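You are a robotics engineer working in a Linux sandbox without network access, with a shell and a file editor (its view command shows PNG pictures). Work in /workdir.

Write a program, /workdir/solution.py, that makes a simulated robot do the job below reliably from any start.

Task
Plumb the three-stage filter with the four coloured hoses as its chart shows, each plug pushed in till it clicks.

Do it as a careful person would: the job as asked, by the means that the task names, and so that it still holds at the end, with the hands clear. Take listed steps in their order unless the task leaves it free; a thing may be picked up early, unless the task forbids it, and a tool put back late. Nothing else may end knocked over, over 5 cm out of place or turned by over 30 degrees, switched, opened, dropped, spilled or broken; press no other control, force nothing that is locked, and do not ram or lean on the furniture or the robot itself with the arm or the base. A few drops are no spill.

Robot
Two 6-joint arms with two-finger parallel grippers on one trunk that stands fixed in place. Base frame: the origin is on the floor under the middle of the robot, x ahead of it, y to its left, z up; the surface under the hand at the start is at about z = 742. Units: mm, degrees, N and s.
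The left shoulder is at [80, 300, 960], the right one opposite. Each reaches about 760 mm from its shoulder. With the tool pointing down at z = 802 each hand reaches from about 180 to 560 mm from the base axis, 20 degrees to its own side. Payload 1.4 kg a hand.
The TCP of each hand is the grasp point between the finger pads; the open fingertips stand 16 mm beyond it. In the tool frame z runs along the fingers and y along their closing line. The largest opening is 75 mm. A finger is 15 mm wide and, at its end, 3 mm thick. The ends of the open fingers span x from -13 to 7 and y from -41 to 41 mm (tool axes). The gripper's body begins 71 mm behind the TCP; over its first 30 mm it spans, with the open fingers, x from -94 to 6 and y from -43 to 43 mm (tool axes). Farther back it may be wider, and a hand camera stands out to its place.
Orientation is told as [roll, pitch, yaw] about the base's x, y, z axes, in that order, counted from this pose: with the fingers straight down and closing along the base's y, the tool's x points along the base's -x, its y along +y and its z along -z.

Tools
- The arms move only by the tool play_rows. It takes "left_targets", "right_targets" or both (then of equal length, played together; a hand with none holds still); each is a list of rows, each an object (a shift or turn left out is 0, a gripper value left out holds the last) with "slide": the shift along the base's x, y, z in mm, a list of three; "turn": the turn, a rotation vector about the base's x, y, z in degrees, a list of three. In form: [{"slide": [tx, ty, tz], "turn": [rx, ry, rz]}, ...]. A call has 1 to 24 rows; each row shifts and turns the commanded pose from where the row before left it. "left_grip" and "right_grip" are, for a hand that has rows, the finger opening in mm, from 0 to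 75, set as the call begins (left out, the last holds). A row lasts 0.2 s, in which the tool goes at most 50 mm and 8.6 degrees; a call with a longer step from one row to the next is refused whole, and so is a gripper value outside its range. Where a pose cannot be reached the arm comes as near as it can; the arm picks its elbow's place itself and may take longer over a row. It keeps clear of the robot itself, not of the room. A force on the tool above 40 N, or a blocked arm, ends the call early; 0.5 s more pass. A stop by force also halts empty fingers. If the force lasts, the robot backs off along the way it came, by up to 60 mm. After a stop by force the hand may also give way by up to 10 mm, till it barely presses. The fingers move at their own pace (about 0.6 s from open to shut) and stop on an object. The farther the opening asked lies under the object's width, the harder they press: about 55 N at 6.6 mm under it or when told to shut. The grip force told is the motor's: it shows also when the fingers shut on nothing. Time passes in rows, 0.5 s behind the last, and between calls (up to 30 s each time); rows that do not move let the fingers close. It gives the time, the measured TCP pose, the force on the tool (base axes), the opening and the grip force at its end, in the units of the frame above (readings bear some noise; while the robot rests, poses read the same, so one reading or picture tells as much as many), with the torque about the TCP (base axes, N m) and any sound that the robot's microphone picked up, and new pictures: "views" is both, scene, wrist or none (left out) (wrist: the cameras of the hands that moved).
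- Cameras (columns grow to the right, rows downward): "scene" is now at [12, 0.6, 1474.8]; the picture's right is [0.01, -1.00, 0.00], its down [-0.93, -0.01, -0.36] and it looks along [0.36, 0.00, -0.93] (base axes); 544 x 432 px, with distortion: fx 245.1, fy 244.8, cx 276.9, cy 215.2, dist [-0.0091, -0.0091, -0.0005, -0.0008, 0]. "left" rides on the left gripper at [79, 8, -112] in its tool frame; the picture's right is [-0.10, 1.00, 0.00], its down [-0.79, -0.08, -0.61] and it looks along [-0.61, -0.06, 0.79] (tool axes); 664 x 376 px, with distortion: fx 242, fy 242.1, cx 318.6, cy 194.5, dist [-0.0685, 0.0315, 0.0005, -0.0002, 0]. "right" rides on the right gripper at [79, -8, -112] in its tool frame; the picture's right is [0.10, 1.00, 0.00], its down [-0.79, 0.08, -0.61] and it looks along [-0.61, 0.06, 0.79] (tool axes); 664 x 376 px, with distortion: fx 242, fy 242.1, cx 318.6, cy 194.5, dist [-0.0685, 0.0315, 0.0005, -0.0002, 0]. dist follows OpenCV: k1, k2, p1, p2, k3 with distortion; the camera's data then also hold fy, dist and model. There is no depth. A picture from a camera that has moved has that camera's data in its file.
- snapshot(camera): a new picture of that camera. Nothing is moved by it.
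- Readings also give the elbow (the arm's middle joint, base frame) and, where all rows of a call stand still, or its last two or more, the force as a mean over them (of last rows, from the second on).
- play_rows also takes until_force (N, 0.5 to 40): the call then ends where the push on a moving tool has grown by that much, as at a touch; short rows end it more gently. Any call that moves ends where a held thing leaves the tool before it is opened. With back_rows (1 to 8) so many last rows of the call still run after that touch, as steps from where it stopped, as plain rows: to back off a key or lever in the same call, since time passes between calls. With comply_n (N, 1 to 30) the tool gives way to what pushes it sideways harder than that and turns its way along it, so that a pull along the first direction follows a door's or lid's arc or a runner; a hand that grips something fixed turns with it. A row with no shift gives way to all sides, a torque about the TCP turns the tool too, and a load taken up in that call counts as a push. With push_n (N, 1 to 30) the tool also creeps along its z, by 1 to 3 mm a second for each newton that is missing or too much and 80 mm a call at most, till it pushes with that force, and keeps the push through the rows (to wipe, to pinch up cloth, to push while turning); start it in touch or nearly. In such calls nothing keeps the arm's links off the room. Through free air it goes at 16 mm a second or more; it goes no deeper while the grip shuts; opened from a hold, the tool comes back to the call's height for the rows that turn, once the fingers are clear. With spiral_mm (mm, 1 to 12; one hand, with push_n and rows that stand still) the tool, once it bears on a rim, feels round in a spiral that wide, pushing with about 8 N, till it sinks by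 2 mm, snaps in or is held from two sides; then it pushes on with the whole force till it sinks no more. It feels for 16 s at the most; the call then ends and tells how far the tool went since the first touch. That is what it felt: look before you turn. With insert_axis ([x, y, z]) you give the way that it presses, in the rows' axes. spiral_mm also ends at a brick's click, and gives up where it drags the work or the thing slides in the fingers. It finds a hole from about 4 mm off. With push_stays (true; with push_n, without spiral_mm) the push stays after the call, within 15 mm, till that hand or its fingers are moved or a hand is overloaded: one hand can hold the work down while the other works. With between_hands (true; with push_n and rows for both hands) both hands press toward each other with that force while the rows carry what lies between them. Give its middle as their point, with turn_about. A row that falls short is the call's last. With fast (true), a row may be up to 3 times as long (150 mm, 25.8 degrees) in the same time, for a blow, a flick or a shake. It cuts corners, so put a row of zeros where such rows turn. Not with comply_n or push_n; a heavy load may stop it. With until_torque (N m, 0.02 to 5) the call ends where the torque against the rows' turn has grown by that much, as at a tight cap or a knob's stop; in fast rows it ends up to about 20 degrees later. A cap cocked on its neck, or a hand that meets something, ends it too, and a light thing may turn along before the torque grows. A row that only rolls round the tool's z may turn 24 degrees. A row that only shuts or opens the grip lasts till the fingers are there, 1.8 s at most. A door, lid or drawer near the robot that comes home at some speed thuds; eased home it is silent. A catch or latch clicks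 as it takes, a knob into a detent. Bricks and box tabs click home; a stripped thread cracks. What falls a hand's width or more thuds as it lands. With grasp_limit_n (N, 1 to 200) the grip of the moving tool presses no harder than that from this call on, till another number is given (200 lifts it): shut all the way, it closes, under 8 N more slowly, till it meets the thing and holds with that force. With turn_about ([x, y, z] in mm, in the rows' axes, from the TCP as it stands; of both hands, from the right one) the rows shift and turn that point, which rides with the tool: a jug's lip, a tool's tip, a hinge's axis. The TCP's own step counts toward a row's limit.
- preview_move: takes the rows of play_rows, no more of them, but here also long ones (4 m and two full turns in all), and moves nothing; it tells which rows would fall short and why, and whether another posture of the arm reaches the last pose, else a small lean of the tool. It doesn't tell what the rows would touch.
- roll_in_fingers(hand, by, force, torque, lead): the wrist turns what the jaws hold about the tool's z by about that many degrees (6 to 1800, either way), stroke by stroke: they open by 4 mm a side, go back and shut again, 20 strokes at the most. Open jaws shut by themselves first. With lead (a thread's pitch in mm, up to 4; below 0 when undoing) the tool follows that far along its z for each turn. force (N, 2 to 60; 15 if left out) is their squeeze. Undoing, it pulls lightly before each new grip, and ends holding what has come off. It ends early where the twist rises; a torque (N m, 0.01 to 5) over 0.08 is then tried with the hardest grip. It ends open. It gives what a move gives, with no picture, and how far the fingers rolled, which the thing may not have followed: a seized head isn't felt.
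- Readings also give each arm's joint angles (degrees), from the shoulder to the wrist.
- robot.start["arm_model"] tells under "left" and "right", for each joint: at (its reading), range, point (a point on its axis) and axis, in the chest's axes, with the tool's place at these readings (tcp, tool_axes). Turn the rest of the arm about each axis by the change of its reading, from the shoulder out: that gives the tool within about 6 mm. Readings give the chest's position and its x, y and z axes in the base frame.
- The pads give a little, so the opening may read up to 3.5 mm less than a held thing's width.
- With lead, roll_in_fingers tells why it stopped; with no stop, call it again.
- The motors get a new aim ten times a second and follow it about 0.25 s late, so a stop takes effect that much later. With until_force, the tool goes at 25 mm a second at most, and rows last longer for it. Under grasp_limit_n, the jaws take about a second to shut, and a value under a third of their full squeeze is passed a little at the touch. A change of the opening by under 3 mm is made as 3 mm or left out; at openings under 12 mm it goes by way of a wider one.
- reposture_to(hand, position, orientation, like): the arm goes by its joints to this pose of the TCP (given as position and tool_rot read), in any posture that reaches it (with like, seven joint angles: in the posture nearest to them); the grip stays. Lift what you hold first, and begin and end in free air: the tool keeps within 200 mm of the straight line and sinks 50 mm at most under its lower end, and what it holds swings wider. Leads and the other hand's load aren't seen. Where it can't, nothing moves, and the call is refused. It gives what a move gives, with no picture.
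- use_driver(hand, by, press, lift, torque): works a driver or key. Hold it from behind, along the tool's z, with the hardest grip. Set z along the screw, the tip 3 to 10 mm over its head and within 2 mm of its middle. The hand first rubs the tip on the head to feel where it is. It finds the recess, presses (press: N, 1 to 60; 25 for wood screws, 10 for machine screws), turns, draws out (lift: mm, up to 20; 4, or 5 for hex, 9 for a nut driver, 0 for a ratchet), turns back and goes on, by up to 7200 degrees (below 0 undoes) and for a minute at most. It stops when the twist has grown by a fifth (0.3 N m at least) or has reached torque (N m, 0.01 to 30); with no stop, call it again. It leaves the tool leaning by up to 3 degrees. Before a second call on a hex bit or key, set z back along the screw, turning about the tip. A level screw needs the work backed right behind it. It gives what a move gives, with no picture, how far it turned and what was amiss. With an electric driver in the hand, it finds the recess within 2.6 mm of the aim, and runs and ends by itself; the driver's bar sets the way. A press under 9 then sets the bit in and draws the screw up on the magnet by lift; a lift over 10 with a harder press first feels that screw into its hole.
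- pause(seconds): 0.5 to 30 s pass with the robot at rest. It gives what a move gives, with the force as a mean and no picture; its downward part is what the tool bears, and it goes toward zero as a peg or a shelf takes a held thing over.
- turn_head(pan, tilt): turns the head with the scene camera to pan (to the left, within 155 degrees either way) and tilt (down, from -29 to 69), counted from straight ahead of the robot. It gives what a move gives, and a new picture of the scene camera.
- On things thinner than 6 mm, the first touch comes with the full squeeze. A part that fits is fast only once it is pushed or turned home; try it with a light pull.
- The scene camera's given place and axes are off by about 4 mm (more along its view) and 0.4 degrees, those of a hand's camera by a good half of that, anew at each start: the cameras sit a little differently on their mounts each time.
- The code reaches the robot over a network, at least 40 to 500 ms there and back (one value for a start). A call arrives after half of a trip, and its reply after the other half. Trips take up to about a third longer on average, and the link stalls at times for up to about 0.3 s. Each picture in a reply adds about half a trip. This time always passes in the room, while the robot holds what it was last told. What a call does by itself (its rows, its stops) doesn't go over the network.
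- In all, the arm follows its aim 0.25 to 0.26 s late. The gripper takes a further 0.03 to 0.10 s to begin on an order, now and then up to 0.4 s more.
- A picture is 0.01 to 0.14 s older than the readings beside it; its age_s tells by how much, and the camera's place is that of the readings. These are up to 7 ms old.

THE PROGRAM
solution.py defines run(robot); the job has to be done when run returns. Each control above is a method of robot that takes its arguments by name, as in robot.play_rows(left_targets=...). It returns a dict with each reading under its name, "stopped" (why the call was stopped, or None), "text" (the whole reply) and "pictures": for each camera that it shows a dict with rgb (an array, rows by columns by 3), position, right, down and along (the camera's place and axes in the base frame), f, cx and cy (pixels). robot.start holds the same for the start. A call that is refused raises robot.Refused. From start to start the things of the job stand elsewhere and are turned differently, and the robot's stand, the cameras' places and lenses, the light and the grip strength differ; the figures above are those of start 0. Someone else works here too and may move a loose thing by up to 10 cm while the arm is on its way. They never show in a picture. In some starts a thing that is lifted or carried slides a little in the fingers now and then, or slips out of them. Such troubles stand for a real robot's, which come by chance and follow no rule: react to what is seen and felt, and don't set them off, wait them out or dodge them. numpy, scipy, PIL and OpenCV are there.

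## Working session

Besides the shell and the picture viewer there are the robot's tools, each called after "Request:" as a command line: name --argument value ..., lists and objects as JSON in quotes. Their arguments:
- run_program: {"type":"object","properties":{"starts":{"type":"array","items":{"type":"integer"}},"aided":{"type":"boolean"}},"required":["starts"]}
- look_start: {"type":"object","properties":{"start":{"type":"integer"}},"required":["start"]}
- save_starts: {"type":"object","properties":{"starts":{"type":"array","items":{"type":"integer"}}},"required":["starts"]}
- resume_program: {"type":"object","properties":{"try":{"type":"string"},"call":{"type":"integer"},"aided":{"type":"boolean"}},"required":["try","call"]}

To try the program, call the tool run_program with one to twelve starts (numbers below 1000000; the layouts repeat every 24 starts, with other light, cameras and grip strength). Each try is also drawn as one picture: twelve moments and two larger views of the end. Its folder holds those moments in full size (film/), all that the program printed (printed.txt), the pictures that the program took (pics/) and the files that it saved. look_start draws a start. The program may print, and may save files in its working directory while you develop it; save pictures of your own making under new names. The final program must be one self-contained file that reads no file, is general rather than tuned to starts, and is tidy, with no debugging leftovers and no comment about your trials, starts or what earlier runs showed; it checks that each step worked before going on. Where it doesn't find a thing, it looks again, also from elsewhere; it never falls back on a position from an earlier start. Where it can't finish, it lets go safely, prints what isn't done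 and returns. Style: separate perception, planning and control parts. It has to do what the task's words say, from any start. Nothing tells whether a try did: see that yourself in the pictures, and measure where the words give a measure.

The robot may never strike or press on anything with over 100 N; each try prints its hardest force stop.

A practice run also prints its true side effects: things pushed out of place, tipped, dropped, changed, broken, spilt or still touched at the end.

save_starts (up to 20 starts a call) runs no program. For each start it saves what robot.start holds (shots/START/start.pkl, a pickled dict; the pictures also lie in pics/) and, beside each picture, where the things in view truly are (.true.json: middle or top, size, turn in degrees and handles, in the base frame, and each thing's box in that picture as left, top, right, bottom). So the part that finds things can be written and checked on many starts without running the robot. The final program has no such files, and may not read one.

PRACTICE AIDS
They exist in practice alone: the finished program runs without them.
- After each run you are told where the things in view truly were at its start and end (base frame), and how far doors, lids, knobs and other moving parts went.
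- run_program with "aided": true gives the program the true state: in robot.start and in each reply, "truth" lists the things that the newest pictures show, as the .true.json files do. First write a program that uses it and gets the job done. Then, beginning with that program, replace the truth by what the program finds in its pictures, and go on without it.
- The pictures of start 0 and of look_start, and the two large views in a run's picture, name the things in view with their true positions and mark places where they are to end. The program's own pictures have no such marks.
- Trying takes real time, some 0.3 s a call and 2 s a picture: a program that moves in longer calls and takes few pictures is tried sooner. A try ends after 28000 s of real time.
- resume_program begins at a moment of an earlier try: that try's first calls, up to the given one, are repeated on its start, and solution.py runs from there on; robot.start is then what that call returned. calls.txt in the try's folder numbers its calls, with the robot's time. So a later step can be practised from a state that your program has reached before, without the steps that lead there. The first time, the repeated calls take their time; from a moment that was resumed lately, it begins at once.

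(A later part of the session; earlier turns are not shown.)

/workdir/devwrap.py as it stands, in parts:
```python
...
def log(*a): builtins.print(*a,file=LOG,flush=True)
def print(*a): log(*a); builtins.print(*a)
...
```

```bash
cd /workdir && n=$(grep -n "Trying" runs/021_start61/log.txt | head -1 | cut -d: -f1); sed -n "$((n-62)),$((n-18))p" runs/021_start61/log.txt | cut -c1-165; cat > pic.py <<'E'
import sys,re,glob,os
d=sys.argv[1]
snaps=[int(l.split()[0]) for l in open(d+'/log.txt') if re.match(r'\d+ \S+ (snapshot|turn_head)',l)]
fs=sorted((f for f in glob.glob(d+'/pics/*.png') if '/000_' not in f),key=lambda f:int(os.path.basename(f).split('_')[0]))
print(*[(lambda b:str(int(b.split('_')[0]))+b.split('_')[1][0])(os.path.basename(fs[snaps.index(int(n))])) for n in sys.argv[2:]])
E
```

```text
    held [-26.6  -0.3  30.4] [-83.   -0.8  55.8] -0.02 [468.9 140.3 870.7] yaw 0.3 rise -0.1 sc 0.89 tip [  8.1 126.8   1.1]
344 546.5 l 15 [450.4, 128.8, 896.9] [-2.8, -38.9, 2.5] F [-11.6, 2.5, -1.8] gap 14.3 59.8   
    press 17 16.39 
345 550.8 l 18 [454.3, 129.0, 896.8] [-2.8, -39.4, 2.6] F [-6.2, -1.0, 0.0] gap 14.3 59.9  snap 
    press 22 20.26 snap
346 552.2 l 4 [451.8, 126.2, 895.5] [-3.1, -38.7, 2.4] F [-0.3, -0.2, 0.0] gap 14.3 59.9   
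347 553.3 l 1 [451.9, 126.4, 895.5] [-3.1, -38.7, 2.4] F [0.1, 0.3, -0.5] gap 32.5 0.1   
348 554.5 l 3 [446.7, 127.8, 930.5] [-2.9, -38.4, 2.2] F [-0.1, 0.5, -1.7] gap 32.5 0.0   
    INSERTED 1 True
349 556.3 l 6 [333.6, 226.8, 945.5] [-2.4, -24.4, 1.3] F [0.9, -1.5, 0.3] gap 75.0 0.0   
350 None snapshot left  
    look True 11 [ 3.8  9.9 -9.1] [1.1 5.5 0.4]
    survey [401.  254.9 754.1] yaw 47.6 rise -25.4 sc 1.10
    room (np.float64(35.0), np.float64(35.0))
    grasp 0.6 left [ -81.8  241.8 -115.4] yaw 47.3 rise -25.4 sc 1.10 Grasp(lean=28, roll=0, left=19.0, right=19.0)
351 559.8 l 8 [383.7, 236.9, 933.5] [-4.9, -5.8, 47.0] F [-5.4, 0.2, -1.3] gap 38.1 0.0   
352 561.2 l 4 [391.7, 236.0, 835.2] [-5.1, -5.4, 47.7] F [0.7, -1.0, 1.9] gap 38.1 0.0   
353 562.6 l 4 [388.4, 236.1, 806.6] [-4.6, -5.4, 47.6] F [-2.2, -0.2, 0.5] gap 38.1 0.0   
354 None snapshot left  
    look False 3 [ 3.8  9.9 -9.1] [1.1 5.5 0.4]
    hover [394.4 257.1 752.1] yaw 49.2 rise -22.5 sc 0.58 [393.7 256.4 754.7] yaw 49.1 rise -31.2 sc 0.80
    off [ 6.2 -1.3 32. ] 0.0
355 564.7 l 5 [382.1, 237.7, 803.9] [-4.8, -8.2, 49.4] F [-3.2, -0.1, 0.8] gap 38.1 0.0   
356 None snapshot left  
    look False 3 [ 3.8  9.9 -9.1] [1.1 5.5 0.4]
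    hover [393.7 256.7 754.6] yaw 47.2 rise -31.9 sc 0.63 [393.6 256.7 754.7] yaw 47.1 rise -32.2 sc 0.90
    off [-0.7 -1.4 24.8] 0.0
357 567.8 l 10 [383.6, 238.0, 779.2] [-4.8, 0.6, 46.5] F [-0.2, -0.1, 0.8] gap 38.1 0.2   
    down [ 0.8 -1.1  0.1] 0.13
358 568.7 l 1 [383.0, 238.9, 779.6] [-4.7, 0.6, 46.5] F [1.3, 1.1, 0.0] gap 38.1 0.0   
359 569.7 l 1 [382.2, 238.4, 779.8] [-4.7, 1.0, 46.5] F [0.1, 0.3, 0.5] gap 13.6 59.7   
360 571.2 l 4 [379.3, 238.4, 820.7] [-4.2, 1.4, 46.5] F [0.4, 0.1, -1.8] gap 13.6 59.6   
361 None snapshot left  
    look True 4 [9.5 3.1 2.1] [-0.1  6.8  0.9]
    held [-26.5  -0.4  21.7] [-88.5  -1.1  46.5] 2.76 [390.3 247.4 810.9] yaw 47.4 rise -33.8 sc 0.67 tip [-79.8 247.9 -71.1]
362 575.0 l 12 [372.9, 215.4, 886.7] [-0.8, -35.2, 0.4] F [-0.8, 1.5, -1.0] gap 13.6 59.9   
363 576.5 l 4 [411.3, 197.9, 882.3] [0.2, -34.5, -0.5] F [-3.6, 2.8, -0.9] gap 13.6 59.9   
364 None snapshot left  
    look True 10 [  6.   15.4 -12.2] [1.3 5.8 0.6]
    held [-26.7  -0.1  21.4] [-88.2   2.3  47. ] -3.0 [428.5 209.9 863.8] yaw 1.4 rise 0.7 sc 0.49 tip [-32.  197.1  -5.5]
365 579.8 l 9 [430.6, 192.3, 895.1] [-0.5, -32.1, -1.4] F [-3.4, 0.4, -0.9] gap 13.3 60.3   
366 581.7 l 6 [431.0, 192.8, 895.5] [-1.3, -32.3, -1.0] F [-5.0, 0.5, -0.7] gap 13.3 59.6   
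367 583.3 l 5 [431.2, 192.9, 895.5] [-1.1, -32.9, -0.9] F [-5.5, 1.0, -0.5] gap 13.3 60.3   
368 585.0 l 5 [432.3, 193.2, 895.7] [-0.7, -32.3, -1.5] F [-10.8, 1.8, -0.8] gap 13.3 60.2   
369 None snapshot left  
```

```bash
cd /workdir && ls && wc -l src/*.py && cat build.py && ls runs | tail -5
```

```text
ba0.py
ba1.pkl
ba1.py
ba2.py
build.py
dev.py
devwrap.py
e0.py
e1.py
e2.py
e3.py
e4.py
e5.py
e6.py
e7.py
e8.py
ed.py
exp_base.py
grips.py
held.py
heldS.pkl
keep
kin.py
lib.py
marks.pkl
model4.py
mos.py
moved.py
pic.py
pics
runs
shots
solution.py
src
start0
sumr.sh
t1.py
t10.py
t11.py
t12.py
t13.py
t14.py
t15.py
t16.py
t17.py
t18.py
t19.py
t2.py
t20.py
t21.py
t22.py
t23.py
t24.py
t25.py
t26.py
t27.py
t28.py
t29.py
t3.py
t30.py
t4.py
t5.py
t6.py
t7.py
t8.py
t9.py
v
   12 src/00_head.py
   59 src/10_geometry.py
  130 src/20_model.py
  101 src/30_view.py
   81 src/35_scene.py
  144 src/40_locate.py
  263 src/50_plugs.py
   49 src/52_hoses.py
  177 src/55_plan.py
  200 src/60_arm.py
  284 src/70_hand.py
  338 src/80_job.py
 1838 total
import sys,glob,re
src=''.join(open(f).read() for f in sorted(glob.glob('/workdir/src/*.py')))
mode=sys.argv[1]
if mode=='final':
    src=''.join(l for l in src.splitlines(True) if not l.strip().startswith(('trace(','Spy.')))
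    src=src.rstrip()+'\n'
else:
    src+=open('/workdir/devwrap.py').read()
    src+=open(mode).read() if mode!='dev' else '\n_run=run\ndef run(robot): _run(Spy(robot))\n'
open('/workdir/solution.py','w').write(src); compile(src,'solution.py','exec'); print(len(src.splitlines()),'lines')
021_start61
021_start64
021_start66
021_start67
021_start79
```

```bash
cd /workdir && cat src/80_job.py
```

```text
# ---------------------------------------------------------------- the job

TABLE_HEIGHT = 742
HEAD_TURNS = ((0, 60), (14, 64), (-14, 64), (0, 68))
MOST_STEPS, MOST_PRESSES, MOST_UNHOOKINGS, MOST_SETBACKS = 60, 3, 4, 4


class Job:
    def __init__(self, robot):
        self.robot = robot
        self.plugged = {}               # port: whether its plug has clicked
        locator = Locator()
        self.hands = {side: Hand(robot, side, locator, self.plugged) for side in SIDES}
        self.frame = self.chart = None
        self.colour = None              # of the hose that is being worked on
        self.parking = []
        self.tried, self.setbacks, self.pressed = Counter(), Counter(), Counter()
        self.unhookings, self.tidied = 0, set()
        self.random = np.random.default_rng(0)

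    def overviews(self):
        """Pictures from the head with the arms out of the way: first as it stands, then turned."""
        for hand in self.hands.values():
            hand.rest()
        yield View(self.robot.snapshot(camera='scene')['pictures']['scene'])
        for pan, tilt in HEAD_TURNS:
            yield View(self.robot.turn_head(pan=pan, tilt=tilt)['pictures']['scene'])

    def study(self):
        """Find the filter, read its chart and see where a hose can be laid aside."""
        for hand in self.hands.values():
            hand.arm.frame = Pose((0, 0, TABLE_HEIGHT + PORT_HEIGHT), np.eye(3))
        for view in self.overviews():
            self.frame = self.frame or find_filter(view, TABLE_HEIGHT)
            self.chart = self.chart or read_chart(view)
            if self.frame and self.chart:
                view.pose = self.frame.inverse() @ view.pose
                clear = min((1, -1), key=lambda sign: clutter(view, sign * FAR_PARKING))
                self.parking = [clear * FAR_PARKING, -clear * NEAR_PARKING]
                for hand in self.hands.values():
                    hand.arm.frame = self.frame
                trace('study', self.frame.p, self.chart, self.parking)
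                return True
        return False

    def take(self, side):
        """This hand, with the other one out of its way."""
        if not all(hand.rest() for other, hand in self.hands.items() if other != side):
            raise Setback('the other hand is in the way')
        return self.hands[side]

    def working_side(self, y):
        return 'left' if y + self.frame.p[1] > 0 else 'right'

    def places_of(self, colours):
        """Where (x, y) the loose plugs of these colours lie."""
        places = {}
        for view in self.overviews():
            view.pose = self.frame.inverse() @ view.pose
            seen = {colour: plug_places(view, colour) for colour in colours}
            places.update({colour: np.mean(found, axis=0) for colour, found in seen.items() if found})
            if len(places) == len(colours):
                break
        for colour, y in itertools.product(colours, (200, 0, -200)):
            if colour not in places:
                _, plugs = self.take(self.working_side(y)).survey(colour, (-120, y), 1)
                if plugs:
                    places[colour] = plugs[0].centre[:2]
        if len(places) < len(colours):
            raise Setback('a hose is not to be seen')
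        trace('places', {c: np.round(p).tolist() for c, p in places.items()})
        return places

    def crossings_of(self, places):
        """Where the loose hoses lie across each other, as seen from close by at two places."""
        if len(places) < 2:
            return []
        ys = sorted(place[1] for place in places.values())
        close = [y for pair in zip(ys, ys[1:]) if pair[1] - pair[0] < 280 for y in pair]
        if not close:
            return []
        middle = (close[0] + close[-1]) / 2
        hand = self.take(self.working_side(middle))
        found = []
        for y in (middle + 85 * hand.sign, middle - 85 * hand.sign):
            found += find_crossings(hand.look_down(y), list(places))
        trace('crossings', [(c.upper, c.lower, np.round(c.place[:2]).tolist()) for c in found])
        return found

    def hoses_in_air(self, colour, plug):
        """Points along the hoses that hang from the filter; this plug is the loose end of its hose."""
        lines = [np.zeros((0, 3))]
        for other, ports in self.chart.items():
            ends = [plug_in_port(port) for port in ports if port in self.plugged]
            if ends and other == colour:
                ends.append(plug)
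            if len(ends) == 2:
                lines.append(hose_line(*ends))
        return np.vstack(lines)

    def choose_grasp(self, first, colour, view, plugs, goals, least_lean):
        """The best hand, plug and grasp with which the plug can then be taken to the goals."""
        options = []
        for plug in plugs:
            room = room_beside(view, plug, HOSE_COLOURS)
            trace('room', room)
            for cost, grasp in grasps_for(plug, room, self.hoses_in_air(colour, plug)):
                cost += self.random.random() * min(self.setbacks[colour], 4)
                if grasp.lean >= least_lean:
                    options += [(cost + 1.5 * (side != first), side, plug, grasp) for side in SIDES]
        for cost, side, plug, grasp in sorted(options, key=lambda option: option[0]):
            pose, _ = grasp.pose(plug)
            held = plug.carried(pose.inverse())
            poses = [pose, pose.moved(Z * (OVER_LOOPS - pose.p[2]))] + [hand_for(held, goal) for goal in goals]
            if all(map(self.hands[side].arm.reaches, poses)):
                trace('grasp', cost, side, plug, grasp)
                return side, plug, grasp
        return None

    def fetch(self, side, colour, view, plugs, goals, least_lean=0):
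        """Pick one of these plugs up. Gives the hand and the plug, or None where no grasp will do."""
        choice = self.choose_grasp(side, colour, view, plugs, goals, least_lean)
        if choice is None:
            return None
        chosen, plug, grasp = choice
        hand = self.take(chosen)
        if chosen != side:
            hand.survey(colour, plug.centre, 1)
        hand.pick(colour, plug, grasp, view)
        return hand, plug

    def survey(self, side, colour, place, count):
        view, plugs = self.take(side).survey(colour, place, count)
        if not plugs:
            raise Setback(f'no {colour} plug is seen')
        return view, leftmost_first(plugs)

    def unhook(self, crossings, places):
        """Of two hooked hoses, one is on top at the crossing next to the plugs. Its plug is lifted
        over the other hose's leg, after which that other hose lies wholly on top."""
        self.unhookings += 1
        middle = (places[crossings[0].upper] + places[crossings[0].lower]) / 2
        upper, lower, place = min(crossings, key=lambda crossing: np.linalg.norm(crossing.place[:2] - middle))
        Spy.colour = upper
        pivot = np.mean([crossing.place for crossing in crossings if crossing.upper == lower], axis=0)
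        side = self.working_side(middle[1])
        _, others = self.survey(side, lower, places[lower], 2)
        view, plugs = self.survey(side, upper, places[upper], 2)
        if len(plugs) < 2 or len(others) < 2:
            raise Setback('not all plugs of the hooked hoses are seen')
        plug = min(plugs, key=lambda p: np.linalg.norm(p.at(-np.linalg.norm(place - p.centre)) - place))
        way = unhooking_way(plug, pivot, others)
        trace('unhook', upper, pivot, *way)
        fetched = self.fetch(side, upper, view, [plug], way + [Plug(way[-1].centre - 33 * Z, way[-1].direction)])
        if fetched is None:
            raise Setback(f'the hooked {upper} hose lies where it cannot be grasped')
        hand, _ = fetched
        hand.bring(*way[:-1], pace=CAREFUL / 2)
        hand.lower(way[-1])

    def shift(self, side, colour, view, plugs, spot):
        """Lay a hose down at a spot, its plugs toward the filter."""
        fetched = self.fetch(side, colour, view, plugs, [pointing_in(CARRY_X, spot, CARRY_Z)])
        if fetched is None:
            raise Setback(f'the {colour} hose lies where it cannot be grasped')
        hand, plug = fetched
        y = spot + (0 if len(plugs) == 1 else 38 if plug is plugs[0] else -38)
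        hand.carry(y, CARRY_Z)
        hand.set_down(y)

    def begin_hose(self, step, place):
        """Shift a hose, or put its first plug in so that the second trails on the free side.
        A hose that lies badly for that is first laid down anew."""
        colour, side, spot, free = step
        view, plugs = self.survey(side, colour, place, 2)
        if spot is not None:
            return self.shift(side, colour, view, plugs, spot)
        port = min(self.chart[colour], key=lambda p: free * PORT_Y[p])
        over = PORT_Y[port] + 30 * free
        goals = [pointing_in(CARRY_X, over, CARRY_Z), plug_in_port(port)]
        fetched = None
        if len(plugs) == 2 or colour in self.tidied:
            least_lean = 0 if colour in self.tidied else LEAST_LEAN
            fetched = self.fetch(side, colour, view, [plugs[-1 if free > 0 else 0]], goals, least_lean)
        if fetched is None:
            self.tidied.add(colour)
            return self.shift(side, colour, view, plugs, float(place[1]))
        self.tidied.discard(colour)
        hand, _ = fetched
        hand.carry(over, CARRY_Z)
        hand.bring(pointing_in(CARRY_X, over, 8))
        self.plugged[port] = hand.insert(port)
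        trace('INSERTED', port, self.plugged[port])

    def ports_of(self, colour):
        """Of a hose that is half plumbed: the empty port, the filled one, and the side where its loose end lies."""
        empty, filled = sorted(self.chart[colour], key=lambda port: port in self.plugged)
        return empty, filled, np.sign(PORT_Y[empty] - PORT_Y[filled])

    def finish_hose(self, colour):
        """Put in the second plug of a hose."""
        port, first, free = self.ports_of(colour)
        place = (-110, PORT_Y[first] + 100 * free)
        if self.setbacks[colour]:
            place = self.places_of([colour])[colour]
        side = next((side for side, hand in self.hands.items() if not hand.resting), self.working_side(place[1]))
        view, plugs = self.survey(side, colour, place, 1)
        fetched = self.fetch(side, colour, view, plugs, [plug_in_port(port)])
        if fetched is None:
            raise Setback(f'the second {colour} plug lies where it cannot be grasped')
        hand, _ = fetched
        hand.carry(PORT_Y[port] + 15 * free, 8)
        self.plugged[port] = hand.insert(port)
        trace('INSERTED', port, self.plugged[port])

    def undo_hose(self, colour):
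        """Take the first plug out again and lay the hose down, to begin it afresh."""
        _, port, _ = self.ports_of(colour)
        self.setbacks[colour] = 0
        hand = self.take(self.working_side(PORT_Y[port]))
        hand.pull_out(colour, port)
        del self.plugged[port]
        hand.bring(pointing_in(CARRY_X, PORT_Y[port], 8))
        hand.set_down(PORT_Y[port])

    def press_again(self, port):
        self.pressed[port] += 1
        self.plugged[port] = self.take(self.working_side(PORT_Y[port])).press_home(port)
        trace('PRESSED', port, self.plugged[port])
        if not self.plugged[port]:
            self.inspect([port])

    def inspect(self, ports):
        """Measure how deep a plug sits in each of these ports, and set right what is noted of them."""
        depths = {port: [] for port in ports}
        middle = float(np.mean([PORT_Y[port] for port in ports]))
        for y in (middle,) if len(ports) <= 2 else (105, -105):
            hand = self.take(self.working_side(y))
            hand.go_to_look(-70, y, 0, 25, OVER_LOOPS + 15)
            view = hand.look()
            for port in ports:
                depth = depth_in_port(view, self.colour_of(port), port) if abs(PORT_Y[port] - y) < 200 else None
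                depths[port] += [] if depth is None else [depth]
        trace('depths', {port: np.round(d, 1).tolist() for port, d in depths.items()})
        for port, seen in depths.items():
            if not seen:
                continue
            if max(seen) == 0:
                self.plugged.pop(port, None)
            elif max(seen) < (NEARLY_HOME if self.plugged.get(port) else HOME):
                self.plugged[port] = False
            else:
                self.plugged[port] = self.plugged.get(port, False) or self.pressed[port] > 0

    def colour_of(self, port):
        return next(colour for colour, ports in self.chart.items() if port in ports)

    def filled(self, colour):
        return sum(port in self.plugged for port in self.chart[colour])

    def unclicked(self):
        return [port for port, clicked in self.plugged.items() if not clicked and self.pressed[port] < MOST_PRESSES]

    def next_step(self):
        """Do the next thing that the job needs. Tells whether there was any."""
        unclicked = self.unclicked()
        begun = [colour for colour in self.chart if self.filled(colour) == 1]
        loose = [colour for colour in self.chart if self.filled(colour) == 0]
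        self.colour = None
        if unclicked:
            self.colour = self.colour_of(unclicked[0])
            self.press_again(unclicked[0])
        elif begun:
            self.colour = begun[0]
            Spy.colour = self.colour
            (self.finish_hose if self.setbacks[self.colour] < MOST_SETBACKS else self.undo_hose)(self.colour)
        elif loose:
            places = self.places_of(loose)
            crossings = self.crossings_of(places)
            if hook_among(crossings) and self.unhookings < MOST_UNHOOKINGS:
                self.unhook(hook_among(crossings), places)
            else:
                step = plan_steps(self.chart, {colour: float(place[1]) for colour, place in places.items()},
                                  [crossing[:2] for crossing in crossings], self.frame.p[1], self.parking,
                                  self.tried)[0]
                self.colour = step.colour
                Spy.colour = self.colour
                self.tried[step] += 1
                self.begin_hose(step, places[step.colour])
        else:
            self.inspect(range(len(PORT_Y)))
            return len(self.plugged) < len(PORT_Y) or bool(self.unclicked())
        return True

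    def recover(self):
        """Empty the hands after a setback, and see how the hose that was worked on now stands."""
        colour = self.colour
        aside = 60 * self.ports_of(colour)[2] if colour and self.filled(colour) == 1 else 0
        for hand in self.hands.values():
            hand.recover(aside)
        if colour:
            self.inspect(self.chart[colour])

    def work(self):
        upset = False
        for _ in range(MOST_STEPS):
            try:
                if upset:
                    upset = False
                    self.recover()
                if not self.next_step():
                    break
                self.setbacks[self.colour] = 0
            except Setback as setback:
                print(f'Trying again: {setback}.')
                self.setbacks[self.colour] += 1
                upset = True
        for hand in self.hands.values():
            hand.recover(0)
            hand.rest()

    def report(self):
        for colour, ports in self.chart.items():
            for port in ports:
                if not self.plugged.get(port):
                    state = 'has not clicked' if port in self.plugged else 'is not in'
                    print(f'Not done: the {colour} plug for port {port + 1} from the left {state}.')


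def run(robot):
    job = Job(robot)
    if not job.study():
        print('Not done: the filter or its chart was not found.')
        return
    job.work()
    job.report()
```

```bash
cd /workdir && cat src/70_hand.py
```

```text
# ---------------------------------------------------------------- control: what a hand does

HOVER = 30
NEAREST_LOOK, NEAREST_TIP = 228, 392        # base frame: of a hand that looks, and of a plug that is laid down
HOLD_GAP = (12.0, 17.5)
SAME_PLUG = (24, 14, 14)                    # how far off a plug may be seen again: along, aside and up
ENTERED, STAYS_IN, NEARLY_HOME, HOME = 2.4, 6.0, 10.5, 12.0     # how deep a plug is in its port, mm
THRUSTS = (17, 22, 26, 28.5, 31, 34)        # N
VIEWPOINTS = ((0, 0, 0, 18), (45, 0, 0, 12), (10, 80, -18, 18), (10, -80, 18, 18))   # back, aside, yaw, lean
SEARCH = ((0, 0), (0, 1.8), (0, -1.8), (1.8, 0), (-1.8, 0))                          # round a port, y and z


class Setback(Exception):
    """A step went wrong in a way that a new look and another try may mend."""


class Hand:
    """An arm with its camera and the plug that it holds (in tool axes)."""

    def __init__(self, robot, side, locator, plugged):
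        self.arm, self.sign = Arm(robot, side), SIDES[side]
        self.locator, self.plugged = locator, plugged
        self.colour = self.held = None
        self.resting = False

    def look(self):
        view = self.arm.picture()
        if self.locator.locate(view, self.plugged):
            self.arm.correct(view)
        trace('look', view.located, len(view.marks), self.arm.shift, self.arm.twist)
        return view

    def go(self, *poses, **options):
        self.resting = False
        if not self.arm.move(*poses, **options):
            raise Setback('the hand met something' if self.arm.stopped else 'a place is out of reach')

    def overhead(self):
        """The pose straight over the hand from which it can travel."""
        pose = self.arm.pose
        return pose.moved(Z * max(0.0, OVER_LOOPS - pose.p[2]))

    def own_side(self, y):
        """The nearest y at which the hand works with ease."""
        middle = self.arm.frame.p[1]
        return self.sign * max(self.sign * (y + middle), -85) - middle

    def rest(self):
        """Go out of the other hand's way and out of the head's view. Tells whether it got there."""
        if not self.resting:
            rest = self.arm.frame.inverse() @ Pose((260, 520 * self.sign, 980), hand_axes(40 * self.sign, 25))
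            self.resting = self.arm.move(self.overhead(), rest) or self.arm.swing_to(rest)
        return self.resting

    def go_to_look(self, x, y, yaw, lean, z=OVER_LOOPS):
        """Take the open hand over a place, leaning it more where the wrist asks for that."""
        x = max(x, NEAREST_LOOK - self.arm.frame.p[0])
        poses = [Pose((x, self.own_side(y), z), hand_axes(yaw, lean + more)) for more in range(0, 30, 3)]
        self.go(self.overhead(), next(filter(self.arm.reaches, poses), poses[-1]), grip=75)

    def survey(self, colour, place, count):
        """Look down on a place, from elsewhere too, till so many plugs of a colour are seen."""
        best = None, []
        for back, aside, yaw, lean in VIEWPOINTS:
            self.go_to_look(min(place[0] - 30, -150) - back, place[1] + aside, yaw, lean)
            view = self.look()
            plugs = find_plugs(view, colour)[:count] if view.located else []
            trace('survey', *[p.carried(self.arm.frame) for p in plugs])
            if len(plugs) > len(best[1]):
                best = view, plugs
            if len(plugs) == count:
                break
        return best

    def look_down(self, y):
        """A view straight down on where the hoses' bends lie."""
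        self.go_to_look(-185, y, 0, -5)
        return self.arm.picture()

    def find_again(self, colour, plug, survey):
        """The plug as it is seen from just over it."""
        view = self.look()
        found = find_plugs(view, colour) + [fit_plug([view], colour, plug, on_table, (9, 6, 3, 2, 2))]
        trace('hover', *[p.carried(self.arm.frame) for p in found])
        found = [p for p in found if p.score > 0.45 and p.direction @ plug.direction > 0.88
                 and np.linalg.norm(plug.frame().into(p.centre) / SAME_PLUG) < 1]
        if not found:
            raise Setback('the plug is no longer where it was seen')
        if view.located:
            both = refine_plug([survey, view], colour, found[0])
            trace('both', both.carried(self.arm.frame))
            if both.score > 0.65 and both.lowest() > TABLE_Z - 4.5:
                return both
        return found[0]

    def pick(self, colour, plug, grasp, survey):
        arm = self.arm
        pose, raised = grasp.pose(plug)
        self.go(self.overhead(), pose.moved(Z * (OVER_LOOPS - pose.p[2])), grip=grasp.opening)
        self.go(pose.moved(Z * (HOVER + 25)), pace=2 * CAREFUL)
        run_up = arm.run_up(pose, -Z, 20)
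        for _ in range(3):
            arm.come_to(pose.moved(Z * HOVER), run_up, CAREFUL)
            plug = self.find_again(colour, plug, survey)
            while grasp.lean > 5 and arm.meets_robot(grasp.pose(plug)[0]):
                grasp = grasp._replace(lean=grasp.lean - 2)
            pose, raised = grasp.pose(plug)
            trace('off', arm.pose.p - pose.p, raised)
            if np.linalg.norm(arm.pose.p - pose.p - Z * HOVER) < 6:
                break
        low = pose.moved(-Z * min(raised, 2.5))
        arm.come_to(low, run_up)
        short = arm.pose.p[2] - low.p[2]
        trace('down', arm.pose.p - pose.p, short)
        if arm.stopped or short > 9:
            raise Setback('a finger came down on something')
        arm.move(arm.pose.moved(Z * (max(short, 0) + 2.5)), pace=SLOW)
        seen = plug.carried(arm.pose.inverse())
        arm.grip(0)
        self.colour, self.held = colour, Plug(seen.centre * (1, 0, 1), seen.direction * (1, 0, 1))
        self.check_hold()
        self.go(arm.pose.moved(Z * 45), pace=CAREFUL)
        self.see_held()

    def holds(self):
        return HOLD_GAP[0] < self.arm.gap < HOLD_GAP[1]

    def check_hold(self):
        if not self.holds():
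            raise Setback(f'the fingers hold no plug (opening {self.arm.gap:.0f} mm)')

    def see_held(self):
        """Renew how the plug sits in the fingers; gives the place of its tip."""
        self.check_hold()
        view = self.look()
        held = find_held(view, self.colour, self.arm.pose, self.held)
        if held.score < 0.35:
            raise Setback('the plug is not seen in the fingers')
        aside = float(np.clip(held.at(GRASP_AT)[1], -3, 3))
        self.arm.centre_camera(aside)
        self.held = Plug(held.centre - aside * Y, held.direction, held.score)
        trace('held', self.held.at(TIP), self.held.direction * 100, aside, self.held.carried(self.arm.frame @ self.arm.pose), 'tip', self.tip())
        return self.tip()

    def tip(self):
        return self.arm.pose.out(self.held.at(TIP))

    def bring(self, *places, pace=CAREFUL):
        """Take the held plug by way of these places."""
        self.go(*[hand_for(self.held, place) for place in places], pace=pace)
        self.check_hold()

    def carry(self, y, z):
        """Lift the plug to a height, turn it toward the filter and take it sideways."""
        start = self.own_side(self.tip()[1])
        self.bring(pointing_in(CARRY_X, start, z), pointing_in(CARRY_X, y, z), pace=1.5 * CAREFUL)

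    def lower(self, *places):
        """Lay the plug on the table under the last of these places."""
        self.bring(*places)
        self.look()
        self.bring(Plug((*places[-1].centre[:2], TABLE_Z + BODY_R + 4), places[-1].direction))
        self.let_go()

    def set_down(self, y):
        """Lay the plug down pointing at the filter, far enough from the robot to be taken again."""
        x = float(np.clip(NEAREST_TIP - self.arm.frame.p[0], CARRY_X, -40))
        self.lower(pointing_in(CARRY_X, y, TABLE_Z + 90), pointing_in(x, y, TABLE_Z + 60))

    def let_go(self):
        self.arm.grip(max(32, self.arm.gap))
        self.held = None
        self.arm.move(self.arm.pose.moved((-6, 0, 40)), pace=CAREFUL)

    def line_up(self, tip, run_up, within):
        """Bring the held plug's tip to a place, the plug square to the filter."""
        arm = self.arm
        for _ in range(3):
            axes = hand_for(self.held, pointing_in(*tip)).R
            for _ in range(4):
                arm.come_to(Pose(tip - axes @ self.held.at(TIP), axes), run_up)
                if arm.stopped or np.linalg.norm((self.tip() - tip)[1:]) < within:
                    break
            off = self.see_held() - tip
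            if np.linalg.norm(off[1:]) < 1.3 * within and abs(off[0]) < 4:
                break

    def touch_face(self, spot, run_up):
        """Touch the filter's face with the tip, which tells how far the plug stands out of the fingers."""
        self.line_up(spot - 6 * X, run_up, 2.0)
        push = Push(self.arm)
        push.to(3.5, 10, 3)
        tip = self.see_held()
        sight = self.held.at(TIP) - self.arm.camera.p
        slide = -sight * np.clip(tip[0], -10, 10) / (self.arm.pose.R @ sight)[0]
        self.held = Plug(self.held.centre + slide, self.held.direction)
        trace('touch', tip, slide)
        push.ease(10)

    def insert(self, port):
        """Put the held plug into a port, push it home and let go. Tells whether it clicked."""
        mouth = np.array([0.0, PORT_Y[port], 0.0])
        self.bring(pointing_in(*mouth + (-30, 0, 8)))
        self.see_held()
        run_up = self.arm.run_up(hand_for(self.held, pointing_in(*mouth)), X, 12)
        self.touch_face(mouth + 11 * Z, run_up)
        for aside, up in SEARCH:
            self.line_up(mouth + (-4, aside, up), run_up, 0.9)
            self.arm.heard = ''
            push = Push(self.arm)
            push.to(2, 7, 2)
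            push.to(10, 10)
            depth = self.see_held()[0]
            if ENTERED < depth < STAYS_IN:
                push.thrust(THRUSTS[0] - 2)
                depth = self.see_held()[0]
            if depth > STAYS_IN or self.clicked():
                self.press(push)
                if self.clicked() or self.see_held()[0] > STAYS_IN:
                    push.ease(3)
                    self.let_go()
                    return self.clicked()
            push.ease(12)
        raise Setback('the plug did not go into its port')

    def clicked(self):
        return 'snap' in self.arm.heard or 'click' in self.arm.heard

    def press(self, push):
        """Push harder and harder till the plug clicks."""
        for force in THRUSTS:
            if not self.clicked():
                push.thrust(force)
                trace('press', force, push.advance, self.arm.heard)

    def take_in_port(self, port, lean):
        """Grip a plug that sits in its port."""
        arm = self.arm
        pose, _ = Grasp(lean, 0, 15, 15).pose(plug_in_port(port, 11))
        self.go(self.overhead(), pose.moved((-8, 0, OVER_LOOPS)), grip=30)
        run_up = arm.run_up(pose, -Z, 20)
        arm.come_to(pose.moved(Z * 35), run_up, CAREFUL)
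        self.look()
        arm.come_to(pose, run_up)
        arm.grip(0)
        arm.heard = ''
        if not self.holds():
            self.let_go()
            raise Setback('the plug is not in its port')

    def press_home(self, port):
        """Take a plug that sits in its port anew, with flatter fingers, and push it home. Tells whether it clicked."""
        self.take_in_port(port, FLAT_LEAN)
        push = Push(self.arm)
        self.press(push)
        push.ease(3)
        self.let_go()
        return self.clicked()

    def pull_out(self, colour, port):
        self.take_in_port(port, BEST_LEAN)
        self.colour, self.held = colour, plug_in_port(port).carried(self.arm.pose.inverse())
        pull = Push(self.arm)
        for force in THRUSTS[:4]:
            pull.thrust(-force)
            if self.see_held()[0] < 0:
                return pull.ease(10)
        pull.ease(-3)
        self.let_go()
        raise Setback('the plug does not come out of its port')

    def recover(self, aside):
        """After a setback: lay what is held down, so far to the side, and open the fingers."""
        try:
            if self.held is not None and self.holds() and self.arm.pose.p[2] > TABLE_Z + 35:
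                _, y, z = self.tip()
                self.bring(pointing_in(CARRY_X, y, z))
                self.set_down(y + aside)
        except Setback as setback:
            print(f'Letting go: {setback}.')
        if self.held is not None or self.arm.gap < 20:
            self.let_go()
```

```bash
cd /workdir && cat src/60_arm.py src/55_plan.py src/00_head.py
```

```text
# ---------------------------------------------------------------- control: one arm

JOINT_STIFFNESS = np.array([80, 80, 80, 10, 10, 10.0])      # N m per radian
JOINT_PRELOAD = np.array([0.9, 0.9, 0.9, 1.6, 1.6, 1.6])    # degrees; more than friction can hold back
BRISK, CAREFUL, SLOW = 35, 14, 5                            # mm a row
MOST_ROWS, JOINT_MARGIN = 24, 4
ROBOT_FRONT, ROBOT_TOP = 200, 878       # base frame: the hand's camera keeps ahead of the one or over the other


class Chain:
    """An arm's kinematics in the base frame."""

    def __init__(self, model, chest):
        self.moving = [k for k, (low, high) in enumerate(model['range']) if high > low]
        self.rest = np.array(model['at'])[self.moving]
        self.range = np.array(model['range'])[self.moving]
        self.points = chest.out(np.array(model['point'])[self.moving])
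        self.axes = np.array([chest.R @ unit_vector(model['axis'][k]) for k in self.moving])
        self.tool = chest @ Pose(model['tcp'], Rotation.from_matrix(np.array(model['tool_axes']).T).as_matrix())

    def forward(self, joints):
        """The tool's pose and the Jacobian (mm and radians per radian)."""
        link, points, axes = Pose(np.zeros(3), np.eye(3)), [], []
        for point, axis, swing in zip(self.points, self.axes, turn(self.axes * (joints - self.rest)[:, None])):
            points.append(link.out(point))
            axes.append(link.R @ axis)
            link = link @ Pose(point - swing @ point, swing)
        tool = link @ self.tool
        return tool, np.vstack([np.cross(axes, tool.p - points).T, np.transpose(axes)])

    def pose(self, joints):
        return self.forward(joints)[0]

    def solve(self, pose, joints):
        """Joint angles for a pose, found from the given ones; None where it is out of reach."""
        joints = np.array(joints, float)
        for _ in range(30):
            tool, jacobian = self.forward(joints)
            off = np.r_[pose.p - tool.p, np.radians(turn_between(tool.R, pose.R))]
            if np.abs(off[:3]).max() < 0.01 and np.abs(off[3:]).max() < 1e-4:
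                return joints
            joints += np.clip(np.degrees(np.linalg.lstsq(jacobian, off, rcond=None)[0]), -15, 15)
        return None

    def margin(self, joints):
        return -1.0 if joints is None else min((joints - self.range[:, 0]).min(), (self.range[:, 1] - joints).min())

    def lead(self, joints, force):
        """How far the soft joints must be told to go on for the tool to push with this force."""
        return np.degrees(self.forward(joints)[1][:3].T @ force / 1000 / JOINT_STIFFNESS)


class Arm:
    """Moves one hand in the filter's frame. The motors' readings are off, so every picture
    in which the filter is recognised renews a correction from read to true pose."""

    def __init__(self, robot, side):
        self.robot, self.side, start = robot, side, robot.start
        chest = Pose(start['chest position'], np.array(start['chest axes']).T)
        self.chain = Chain(start['arm_model'][side], chest)
        self.frame = Pose(np.zeros(3), np.eye(3))
        self.shift, self.twist = np.zeros(3), np.zeros(3)
        self.heard = ''
        self.note(start)
        self.camera = self.read.inverse() @ View(start['pictures'][side]).pose

    def note(self, reply):
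        reading = lambda name: reply[f'{self.side}_{name}']
        axes = Rotation.from_euler('xyz', reading('tool_rot'), degrees=True).as_matrix() @ TOOL_DOWN
        self.read = Pose(reading('position'), axes)
        self.joints = np.array(reading('joint angles'))[self.chain.moving]
        self.gap = reading('finger_gap')
        self.stopped = reply.get('stopped')
        self.fell_short = 'out of reach' in reply.get('text', '')
        self.heard += str(reply.get('heard') or '')

    @property
    def pose(self):
        return (self.frame.inverse() @ self.read).moved(self.shift, self.twist)

    def as_read(self, pose):
        return self.frame @ pose.moved(-self.shift, -self.twist)

    def joints_for(self, pose):
        return self.chain.solve(self.as_read(pose), self.joints)

    def picture(self):
        reply = self.robot.snapshot(camera=self.side)
        self.heard += str(reply.get('heard') or '')
        view = View(reply['pictures'][self.side], self.pose @ self.camera)
        view.hide(gripper_parts(self.gap), self.camera, 1)
        return view

    def correct(self, view):
        true, read = view.pose @ self.camera.inverse(), self.frame.inverse() @ self.read
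        self.shift, self.twist = true.p - read.p, turn_between(read.R, true.R)

    def centre_camera(self, aside):
        """Take in that the middle between the fingers is seen so far along the tool's y."""
        self.shift = self.shift + aside * self.pose.R[:, 1]
        self.camera = self.camera.moved(-aside * Y)

    def play(self, path, pace, grip=None, **options):
        """Shift the command by the steps of a path of base-frame poses. Tells whether it ran to its end."""
        rows = []
        for start, end in zip(path, path[1:]):
            slide, swing = end.p - start.p, turn_between(start.R, end.R)
            count = int(max(np.linalg.norm(slide) / pace, np.linalg.norm(swing) / min(pace / 3, 8)) + 1)
            rows += [dict(slide=(slide / count).tolist(), turn=(swing / count).tolist())] * count
        if grip is not None:
            options[f'{self.side}_grip'] = float(grip)
        for first in range(0, len(rows), MOST_ROWS):
            self.note(self.robot.play_rows(**{f'{self.side}_targets': rows[first:first + MOST_ROWS]}, **options))
            if self.stopped or self.fell_short:
                return False
        return True

    def move(self, *poses, pace=BRISK, grip=None):
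        """Go by way of these poses; a corner that is out of reach is cut. Tells whether the hand arrived."""
        for first in range(len(poses)):
            if self.play([self.read] + [self.as_read(pose) for pose in poses[first:]], pace, grip):
                return True
            if self.stopped:
                break
        return False

    def swing_to(self, pose):
        """Go by the joints, where the straight way is barred. Tells whether the hand arrived."""
        end = self.as_read(pose)
        angles = Rotation.from_matrix(end.R @ TOOL_DOWN.T).as_euler('xyz', degrees=True)
        try:
            self.note(self.robot.reposture_to(hand=self.side, position=end.p.tolist(), orientation=angles.tolist()))
        except self.robot.Refused:
            return False
        return not self.stopped

    def grip(self, opening, **options):
        return self.play([self.read, self.read], SLOW, opening, **options)

    def run_up(self, pose, way, back):
        """For each joint, the turn with which it comes to a pose along this way."""
        end, start = self.joints_for(pose), self.joints_for(pose.moved(-back * way))
        if end is None or start is None:
            return np.zeros(6)
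        return np.where(end > start, 1, -1) * np.maximum(np.abs(end - start), JOINT_PRELOAD)

    def come_to(self, pose, run_up, pace=SLOW):
        """Move so that each joint ends its way turning as in run_up. Friction then holds the hand
        back alike each time, and a second call takes out what the first one left."""
        joints = self.joints_for(pose)
        if joints is None:
            return False
        end = self.as_read(pose)
        start = self.chain.pose(joints - run_up)
        return self.play([self.read, start, start, end], pace)

    def meets_robot(self, pose):
        x, _, z = self.as_read(pose).out(self.camera.p)
        return x < ROBOT_FRONT and z < ROBOT_TOP

    def reaches(self, pose):
        joints = self.chain.solve(self.as_read(pose), self.chain.rest)
        return self.chain.margin(joints) > JOINT_MARGIN and not self.meets_robot(pose)


class Push:
    """A straight push toward the filter. Each soft joint is told to lead by what its share
    of the load bends it, so the hand neither tilts nor bears sideways."""

    def __init__(self, arm):
        self.arm, self.way, self.joints = arm, arm.frame.R @ X, arm.joints
        self.start = self.aim = arm.chain.pose(arm.joints)
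        self.force = 0.0

    @property
    def advance(self):
        return (self.arm.chain.pose(self.arm.joints).p - self.start.p) @ self.way

    def ramp(self, start, end):
        return list(np.linspace(start, end, int(abs(end - start) / 4.5) + 2)[1:])

    def play(self, forces, advance, pace):
        chain = self.arm.chain
        joints = chain.solve(self.start.moved(advance * self.way), self.joints)
        path = [self.aim] + [chain.pose(joints + chain.lead(joints, force * self.way)) for force in forces]
        self.aim, self.force = path[-1], forces[-1]
        if not self.arm.play(path, pace):
            self.aim, self.force = chain.pose(self.arm.joints), 0.0

    def to(self, force, advance, pace=2 * SLOW):
        """Push with this force, the hand being so far ahead of where it began."""
        self.play(self.ramp(self.force, force), advance, pace)

    def thrust(self, force):
        """Push (or pull) hard for two seconds. It is let off within the call, or the arm counts as blocked."""
        forces = self.ramp(self.force, force) + [force] * 10 + self.ramp(force, 8 * np.sign(force))
        self.play(forces, self.advance, 45)

    def ease(self, back):
        self.to(0, self.advance - back, CAREFUL)

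# ---------------------------------------------------------------- planning: the order of the work
# A plumbed hose stands out from the filter as a loop. The hand can't work under a loop or carry
# a hose across one, nor lift a hose that another one covers, so what is in the way is shifted first.

SIDES = dict(left=1, right=-1)
FAR_PARKING, NEAR_PARKING = 365, 245

# spot is where the hose is laid, or None to plumb it; its second plug then trails on the free side.
Step = namedtuple('Step', 'colour side spot free')


def zone_of(ports):
    return float(np.mean([PORT_Y[port] for port in ports]))


def crowding(y, others, width):
    return sum(max(0.0, 1 - abs(y - other) / width) for other in others)


def possible_steps(chart, places, covers, middle, parking):
    """Each step that could come next, with its cost. places holds the y of each loose hose,
    covers the pairs of an upper and a lower hose, and middle the filter's y in the base frame."""
    loops = [zone_of(ports) for colour, ports in chart.items() if colour not in places]
    spots = [zone_of(chart[colour]) for colour in places] + parking
    for (colour, y), (side, sign) in itertools.product(places.items(), SIDES.items()):
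        others = [place for other, place in places.items() if other != colour]

        def stretch(place, limit):
            across = -sign * (place + middle)
            return max(0.0, across - limit) / 12 + max(0.0, across + 200) / 4000

        def fetching(goal):
            crossed = sum(min(y, goal) < loop < max(y, goal) for loop in loops)
            covered = any(lower == colour for _, lower in covers)
            return 5 * crossed + 20 * covered + 12 * crowding(y, loops, 90) + stretch(y, 110)

        zone = zone_of(chart[colour])
        for free in (1, -1):
            landing = zone + 85 * free
            trouble = 6 * crowding(landing, loops, 80) + crowding(landing, others, 70)
            yield fetching(zone) + stretch(zone, 70) + trouble, Step(colour, side, None, free)
        for spot in spots:
            if abs(spot - y) > 20:
                trouble = 12 * crowding(spot, others + loops, 90)
                yield 1 + fetching(spot) + stretch(spot, 70) + trouble, Step(colour, side, spot, None)


def plan_steps(chart, places, covers, middle, parking, tried):
    """The cheapest run of steps that plumbs all loose hoses. Steps that were tried before cost more."""
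    order = itertools.count()
    queue, done = [(0.0, next(order), places, frozenset(covers), [])], set()
    while True:
        cost, _, places, covers, steps = heapq.heappop(queue)
        if not places:
            trace('plan', cost, [tuple(s) for s in steps])
            return steps
        state = frozenset(places.items()), covers
        if state in done:
            continue
        done.add(state)
        for more, step in possible_steps(chart, places, covers, middle, parking):
            after = {colour: y for colour, y in {**places, step.colour: step.spot}.items() if y is not None}
            still = frozenset(pair for pair in covers if step.colour not in pair)
            heapq.heappush(queue, (cost + more + 0.4 * tried[step], next(order), after, still, steps + [step]))


def hook_among(crossings):
    """The crossings of two hoses that each lie over the other somewhere; none if there are no such two."""
    for upper, lower, _ in crossings:
        shared = [crossing for crossing in crossings if {crossing.upper, crossing.lower} == {upper, lower}]
        if any(crossing.upper == lower for crossing in shared):
            return shared
    return []


def unhooking_way(plug, pivot, others):
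    """The places, low over the table, by which a plug swings round a pivot till it is between two others."""
    start, end = (plug.centre - pivot)[:2], (np.mean([other.centre for other in others], axis=0) - pivot)[:2]
    first, last = (np.degrees(np.arctan2(arm[1], arm[0])) for arm in (start, end))
    last = first + (last - first + 180) % 360 - 180
    reach = min(np.linalg.norm(end) + 45, (-60 - pivot[0]) / max(heading(last)[0], 0.1))
    yaw = angles_of(plug.direction)[0]
    way = []
    for part in (0.35, 0.7, 1.0):
        radius = np.linalg.norm(start) + part * (reach - np.linalg.norm(start))
        centre = pivot + radius * heading(first + part * (last - first))
        way.append(Plug((*centre[:2], TABLE_Z + 45), heading(yaw + part * ((last - yaw + 180) % 360 - 180))))
    return way


# ---------------------------------------------------------------- planning: how a plug is held

PINCH = np.array([-1.0, 0.0, 9.0])              # tool axes: where a plug's axis should pass between the pads
LEAST_LEAN, BEST_LEAN, FLAT_LEAN = 28, 35, 55   # of the fingers for pushing a plug in, from square to it
OVER_LOOPS, CARRY_Z, CARRY_X = 55, 115, -72
CAMERA_BOX = np.array([(x, y, z) for x in (63, 95) for y in (-24, 24) for z in (-128, -96)] + [(0, 0, -120)], float)


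class Grasp(namedtuple('Grasp', 'lean roll left right')):
    """The hand's lean and roll against a plug, and how far to its left and right the open fingers stand."""

    @property
    def opening(self):
        return self.left + self.right

    def pose(self, plug):
        """The hand's pose, raised as far as the table asks, and by how much it was raised."""
        frame = plug.frame()
        axes = frame.R @ hand_axes(0, self.lean, self.roll)
        pose = Pose(plug.at(GRASP_AT) - axes @ (PINCH + Y * (self.right - self.left) / 2), axes)
        up = np.cross(plug.direction, axes[:, 1])
        lowest = pose.out(np.vstack(gripper_parts(self.opening)))[:, 2].min()
        raised = max(0.0, min(TABLE_Z, plug.lowest()) + 1.5 - lowest) / up[2]
        return pose.moved(raised * up), raised


def pointing_in(x, y, z):
    """A plug that points toward the filter, with its tip at this place."""
    return Plug((x - TIP, y, z), X)


def hand_for(held, plug):
    """The upright hand's pose that brings a held plug to where this plug is."""
    lean = np.degrees(np.arctan2(held.direction[2], -held.direction[0]))
    axes = plug.frame().R @ hand_axes(0, lean)
    axes = turn(np.degrees(np.cross(axes @ held.direction, plug.direction))) @ axes
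    return Pose(plug.centre - axes @ held.centre, axes)


def hose_line(one, other):
    """Points along a springy hose between two plugs, with the plugs themselves."""
    t = np.linspace(0, 1, 36)[:, None]
    a, b, c, d = one.at(REAR), one.at(REAR - 200), other.at(REAR - 200), other.at(REAR)
    line = (1 - t) ** 3 * a + 3 * t * (1 - t) ** 2 * b + 3 * t ** 2 * (1 - t) * c + t ** 3 * d
    return np.vstack([one.at(0), one.at(-11), line - 25 * np.sin(np.pi * t) ** 2 * Z, other.at(-11), other.at(0)])


def hand_points(opening):
    """Points that fill the gripper and its camera, in tool axes."""
    parts = gripper_parts(opening) + [CAMERA_BOX]
    return np.array([a + t * (b - a) for part in parts for a, b in itertools.combinations(part, 2)
                     for t in (0, 0.25, 0.5, 0.75, 1)])


def grasp_cost(plug, grasp, points, hoses):
    """How awkward a grasp is; infinite where the hand would meet the filter or the table."""
    pose, raised = grasp.pose(plug)
    hand = pose.out(points)
    at_filter = (hand[:, 0] > -7) & (np.abs(hand[:, 1]) < 240) & (hand[:, 2] < HEAD_TOP + 10)
    if at_filter.any() or raised > 7.5:
        return np.inf
    cost = ((grasp.lean - BEST_LEAN) / 9) ** 2 + (grasp.roll / 16) ** 2 + max(0.0, raised - 4.5) ** 2 / 4
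    cost += sum(max(0.0, 14 - width) for width in (grasp.left, grasp.right)) / 3
    hoses = hoses[np.linalg.norm(hoses - plug.at(REAR - 10), axis=1) > 45]
    if len(hoses):
        tree = cKDTree(hand)
        nearest = min(tree.query(hoses - Z * lift)[0].min() for lift in (0, 30, 60, 90))
        cost += (max(0.0, 20 - nearest) / 8) ** 2
    return cost


def grasps_for(plug, room, hoses):
    """The ways to take a plug, with their costs. room is the free distance on its left and right."""
    left, right = (float(np.clip((BODY_R + free - 5) / 2, 10, 19)) for free in room)
    points = hand_points(left + right)
    found = []
    for lean, roll in itertools.product((10, 20, 28, 35, 42, 50), (0, 10, -10, 20, -20, 30, -30)):
        grasp = Grasp(lean, roll, min(left, 19 - 0.3 * roll), min(right, 19 + 0.3 * roll))
        found.append((grasp_cost(plug, grasp, points, hoses), grasp))
    return sorted(way for way in found if np.isfinite(way[0]))


def leftmost_first(plugs):
    """A hose's plugs in the order in which they lie as seen along their heading."""
    left = np.cross(Z, sum(plug.direction for plug in plugs))
    return sorted(plugs, key=lambda plug: -plug.centre @ left)
"""Plumb the three-stage filter with the four coloured hoses as its chart shows."""

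import heapq
import itertools
from collections import Counter, namedtuple

import cv2
import numpy as np
from scipy.optimize import least_squares
from scipy.spatial import cKDTree
from scipy.spatial.transform import Rotation
```

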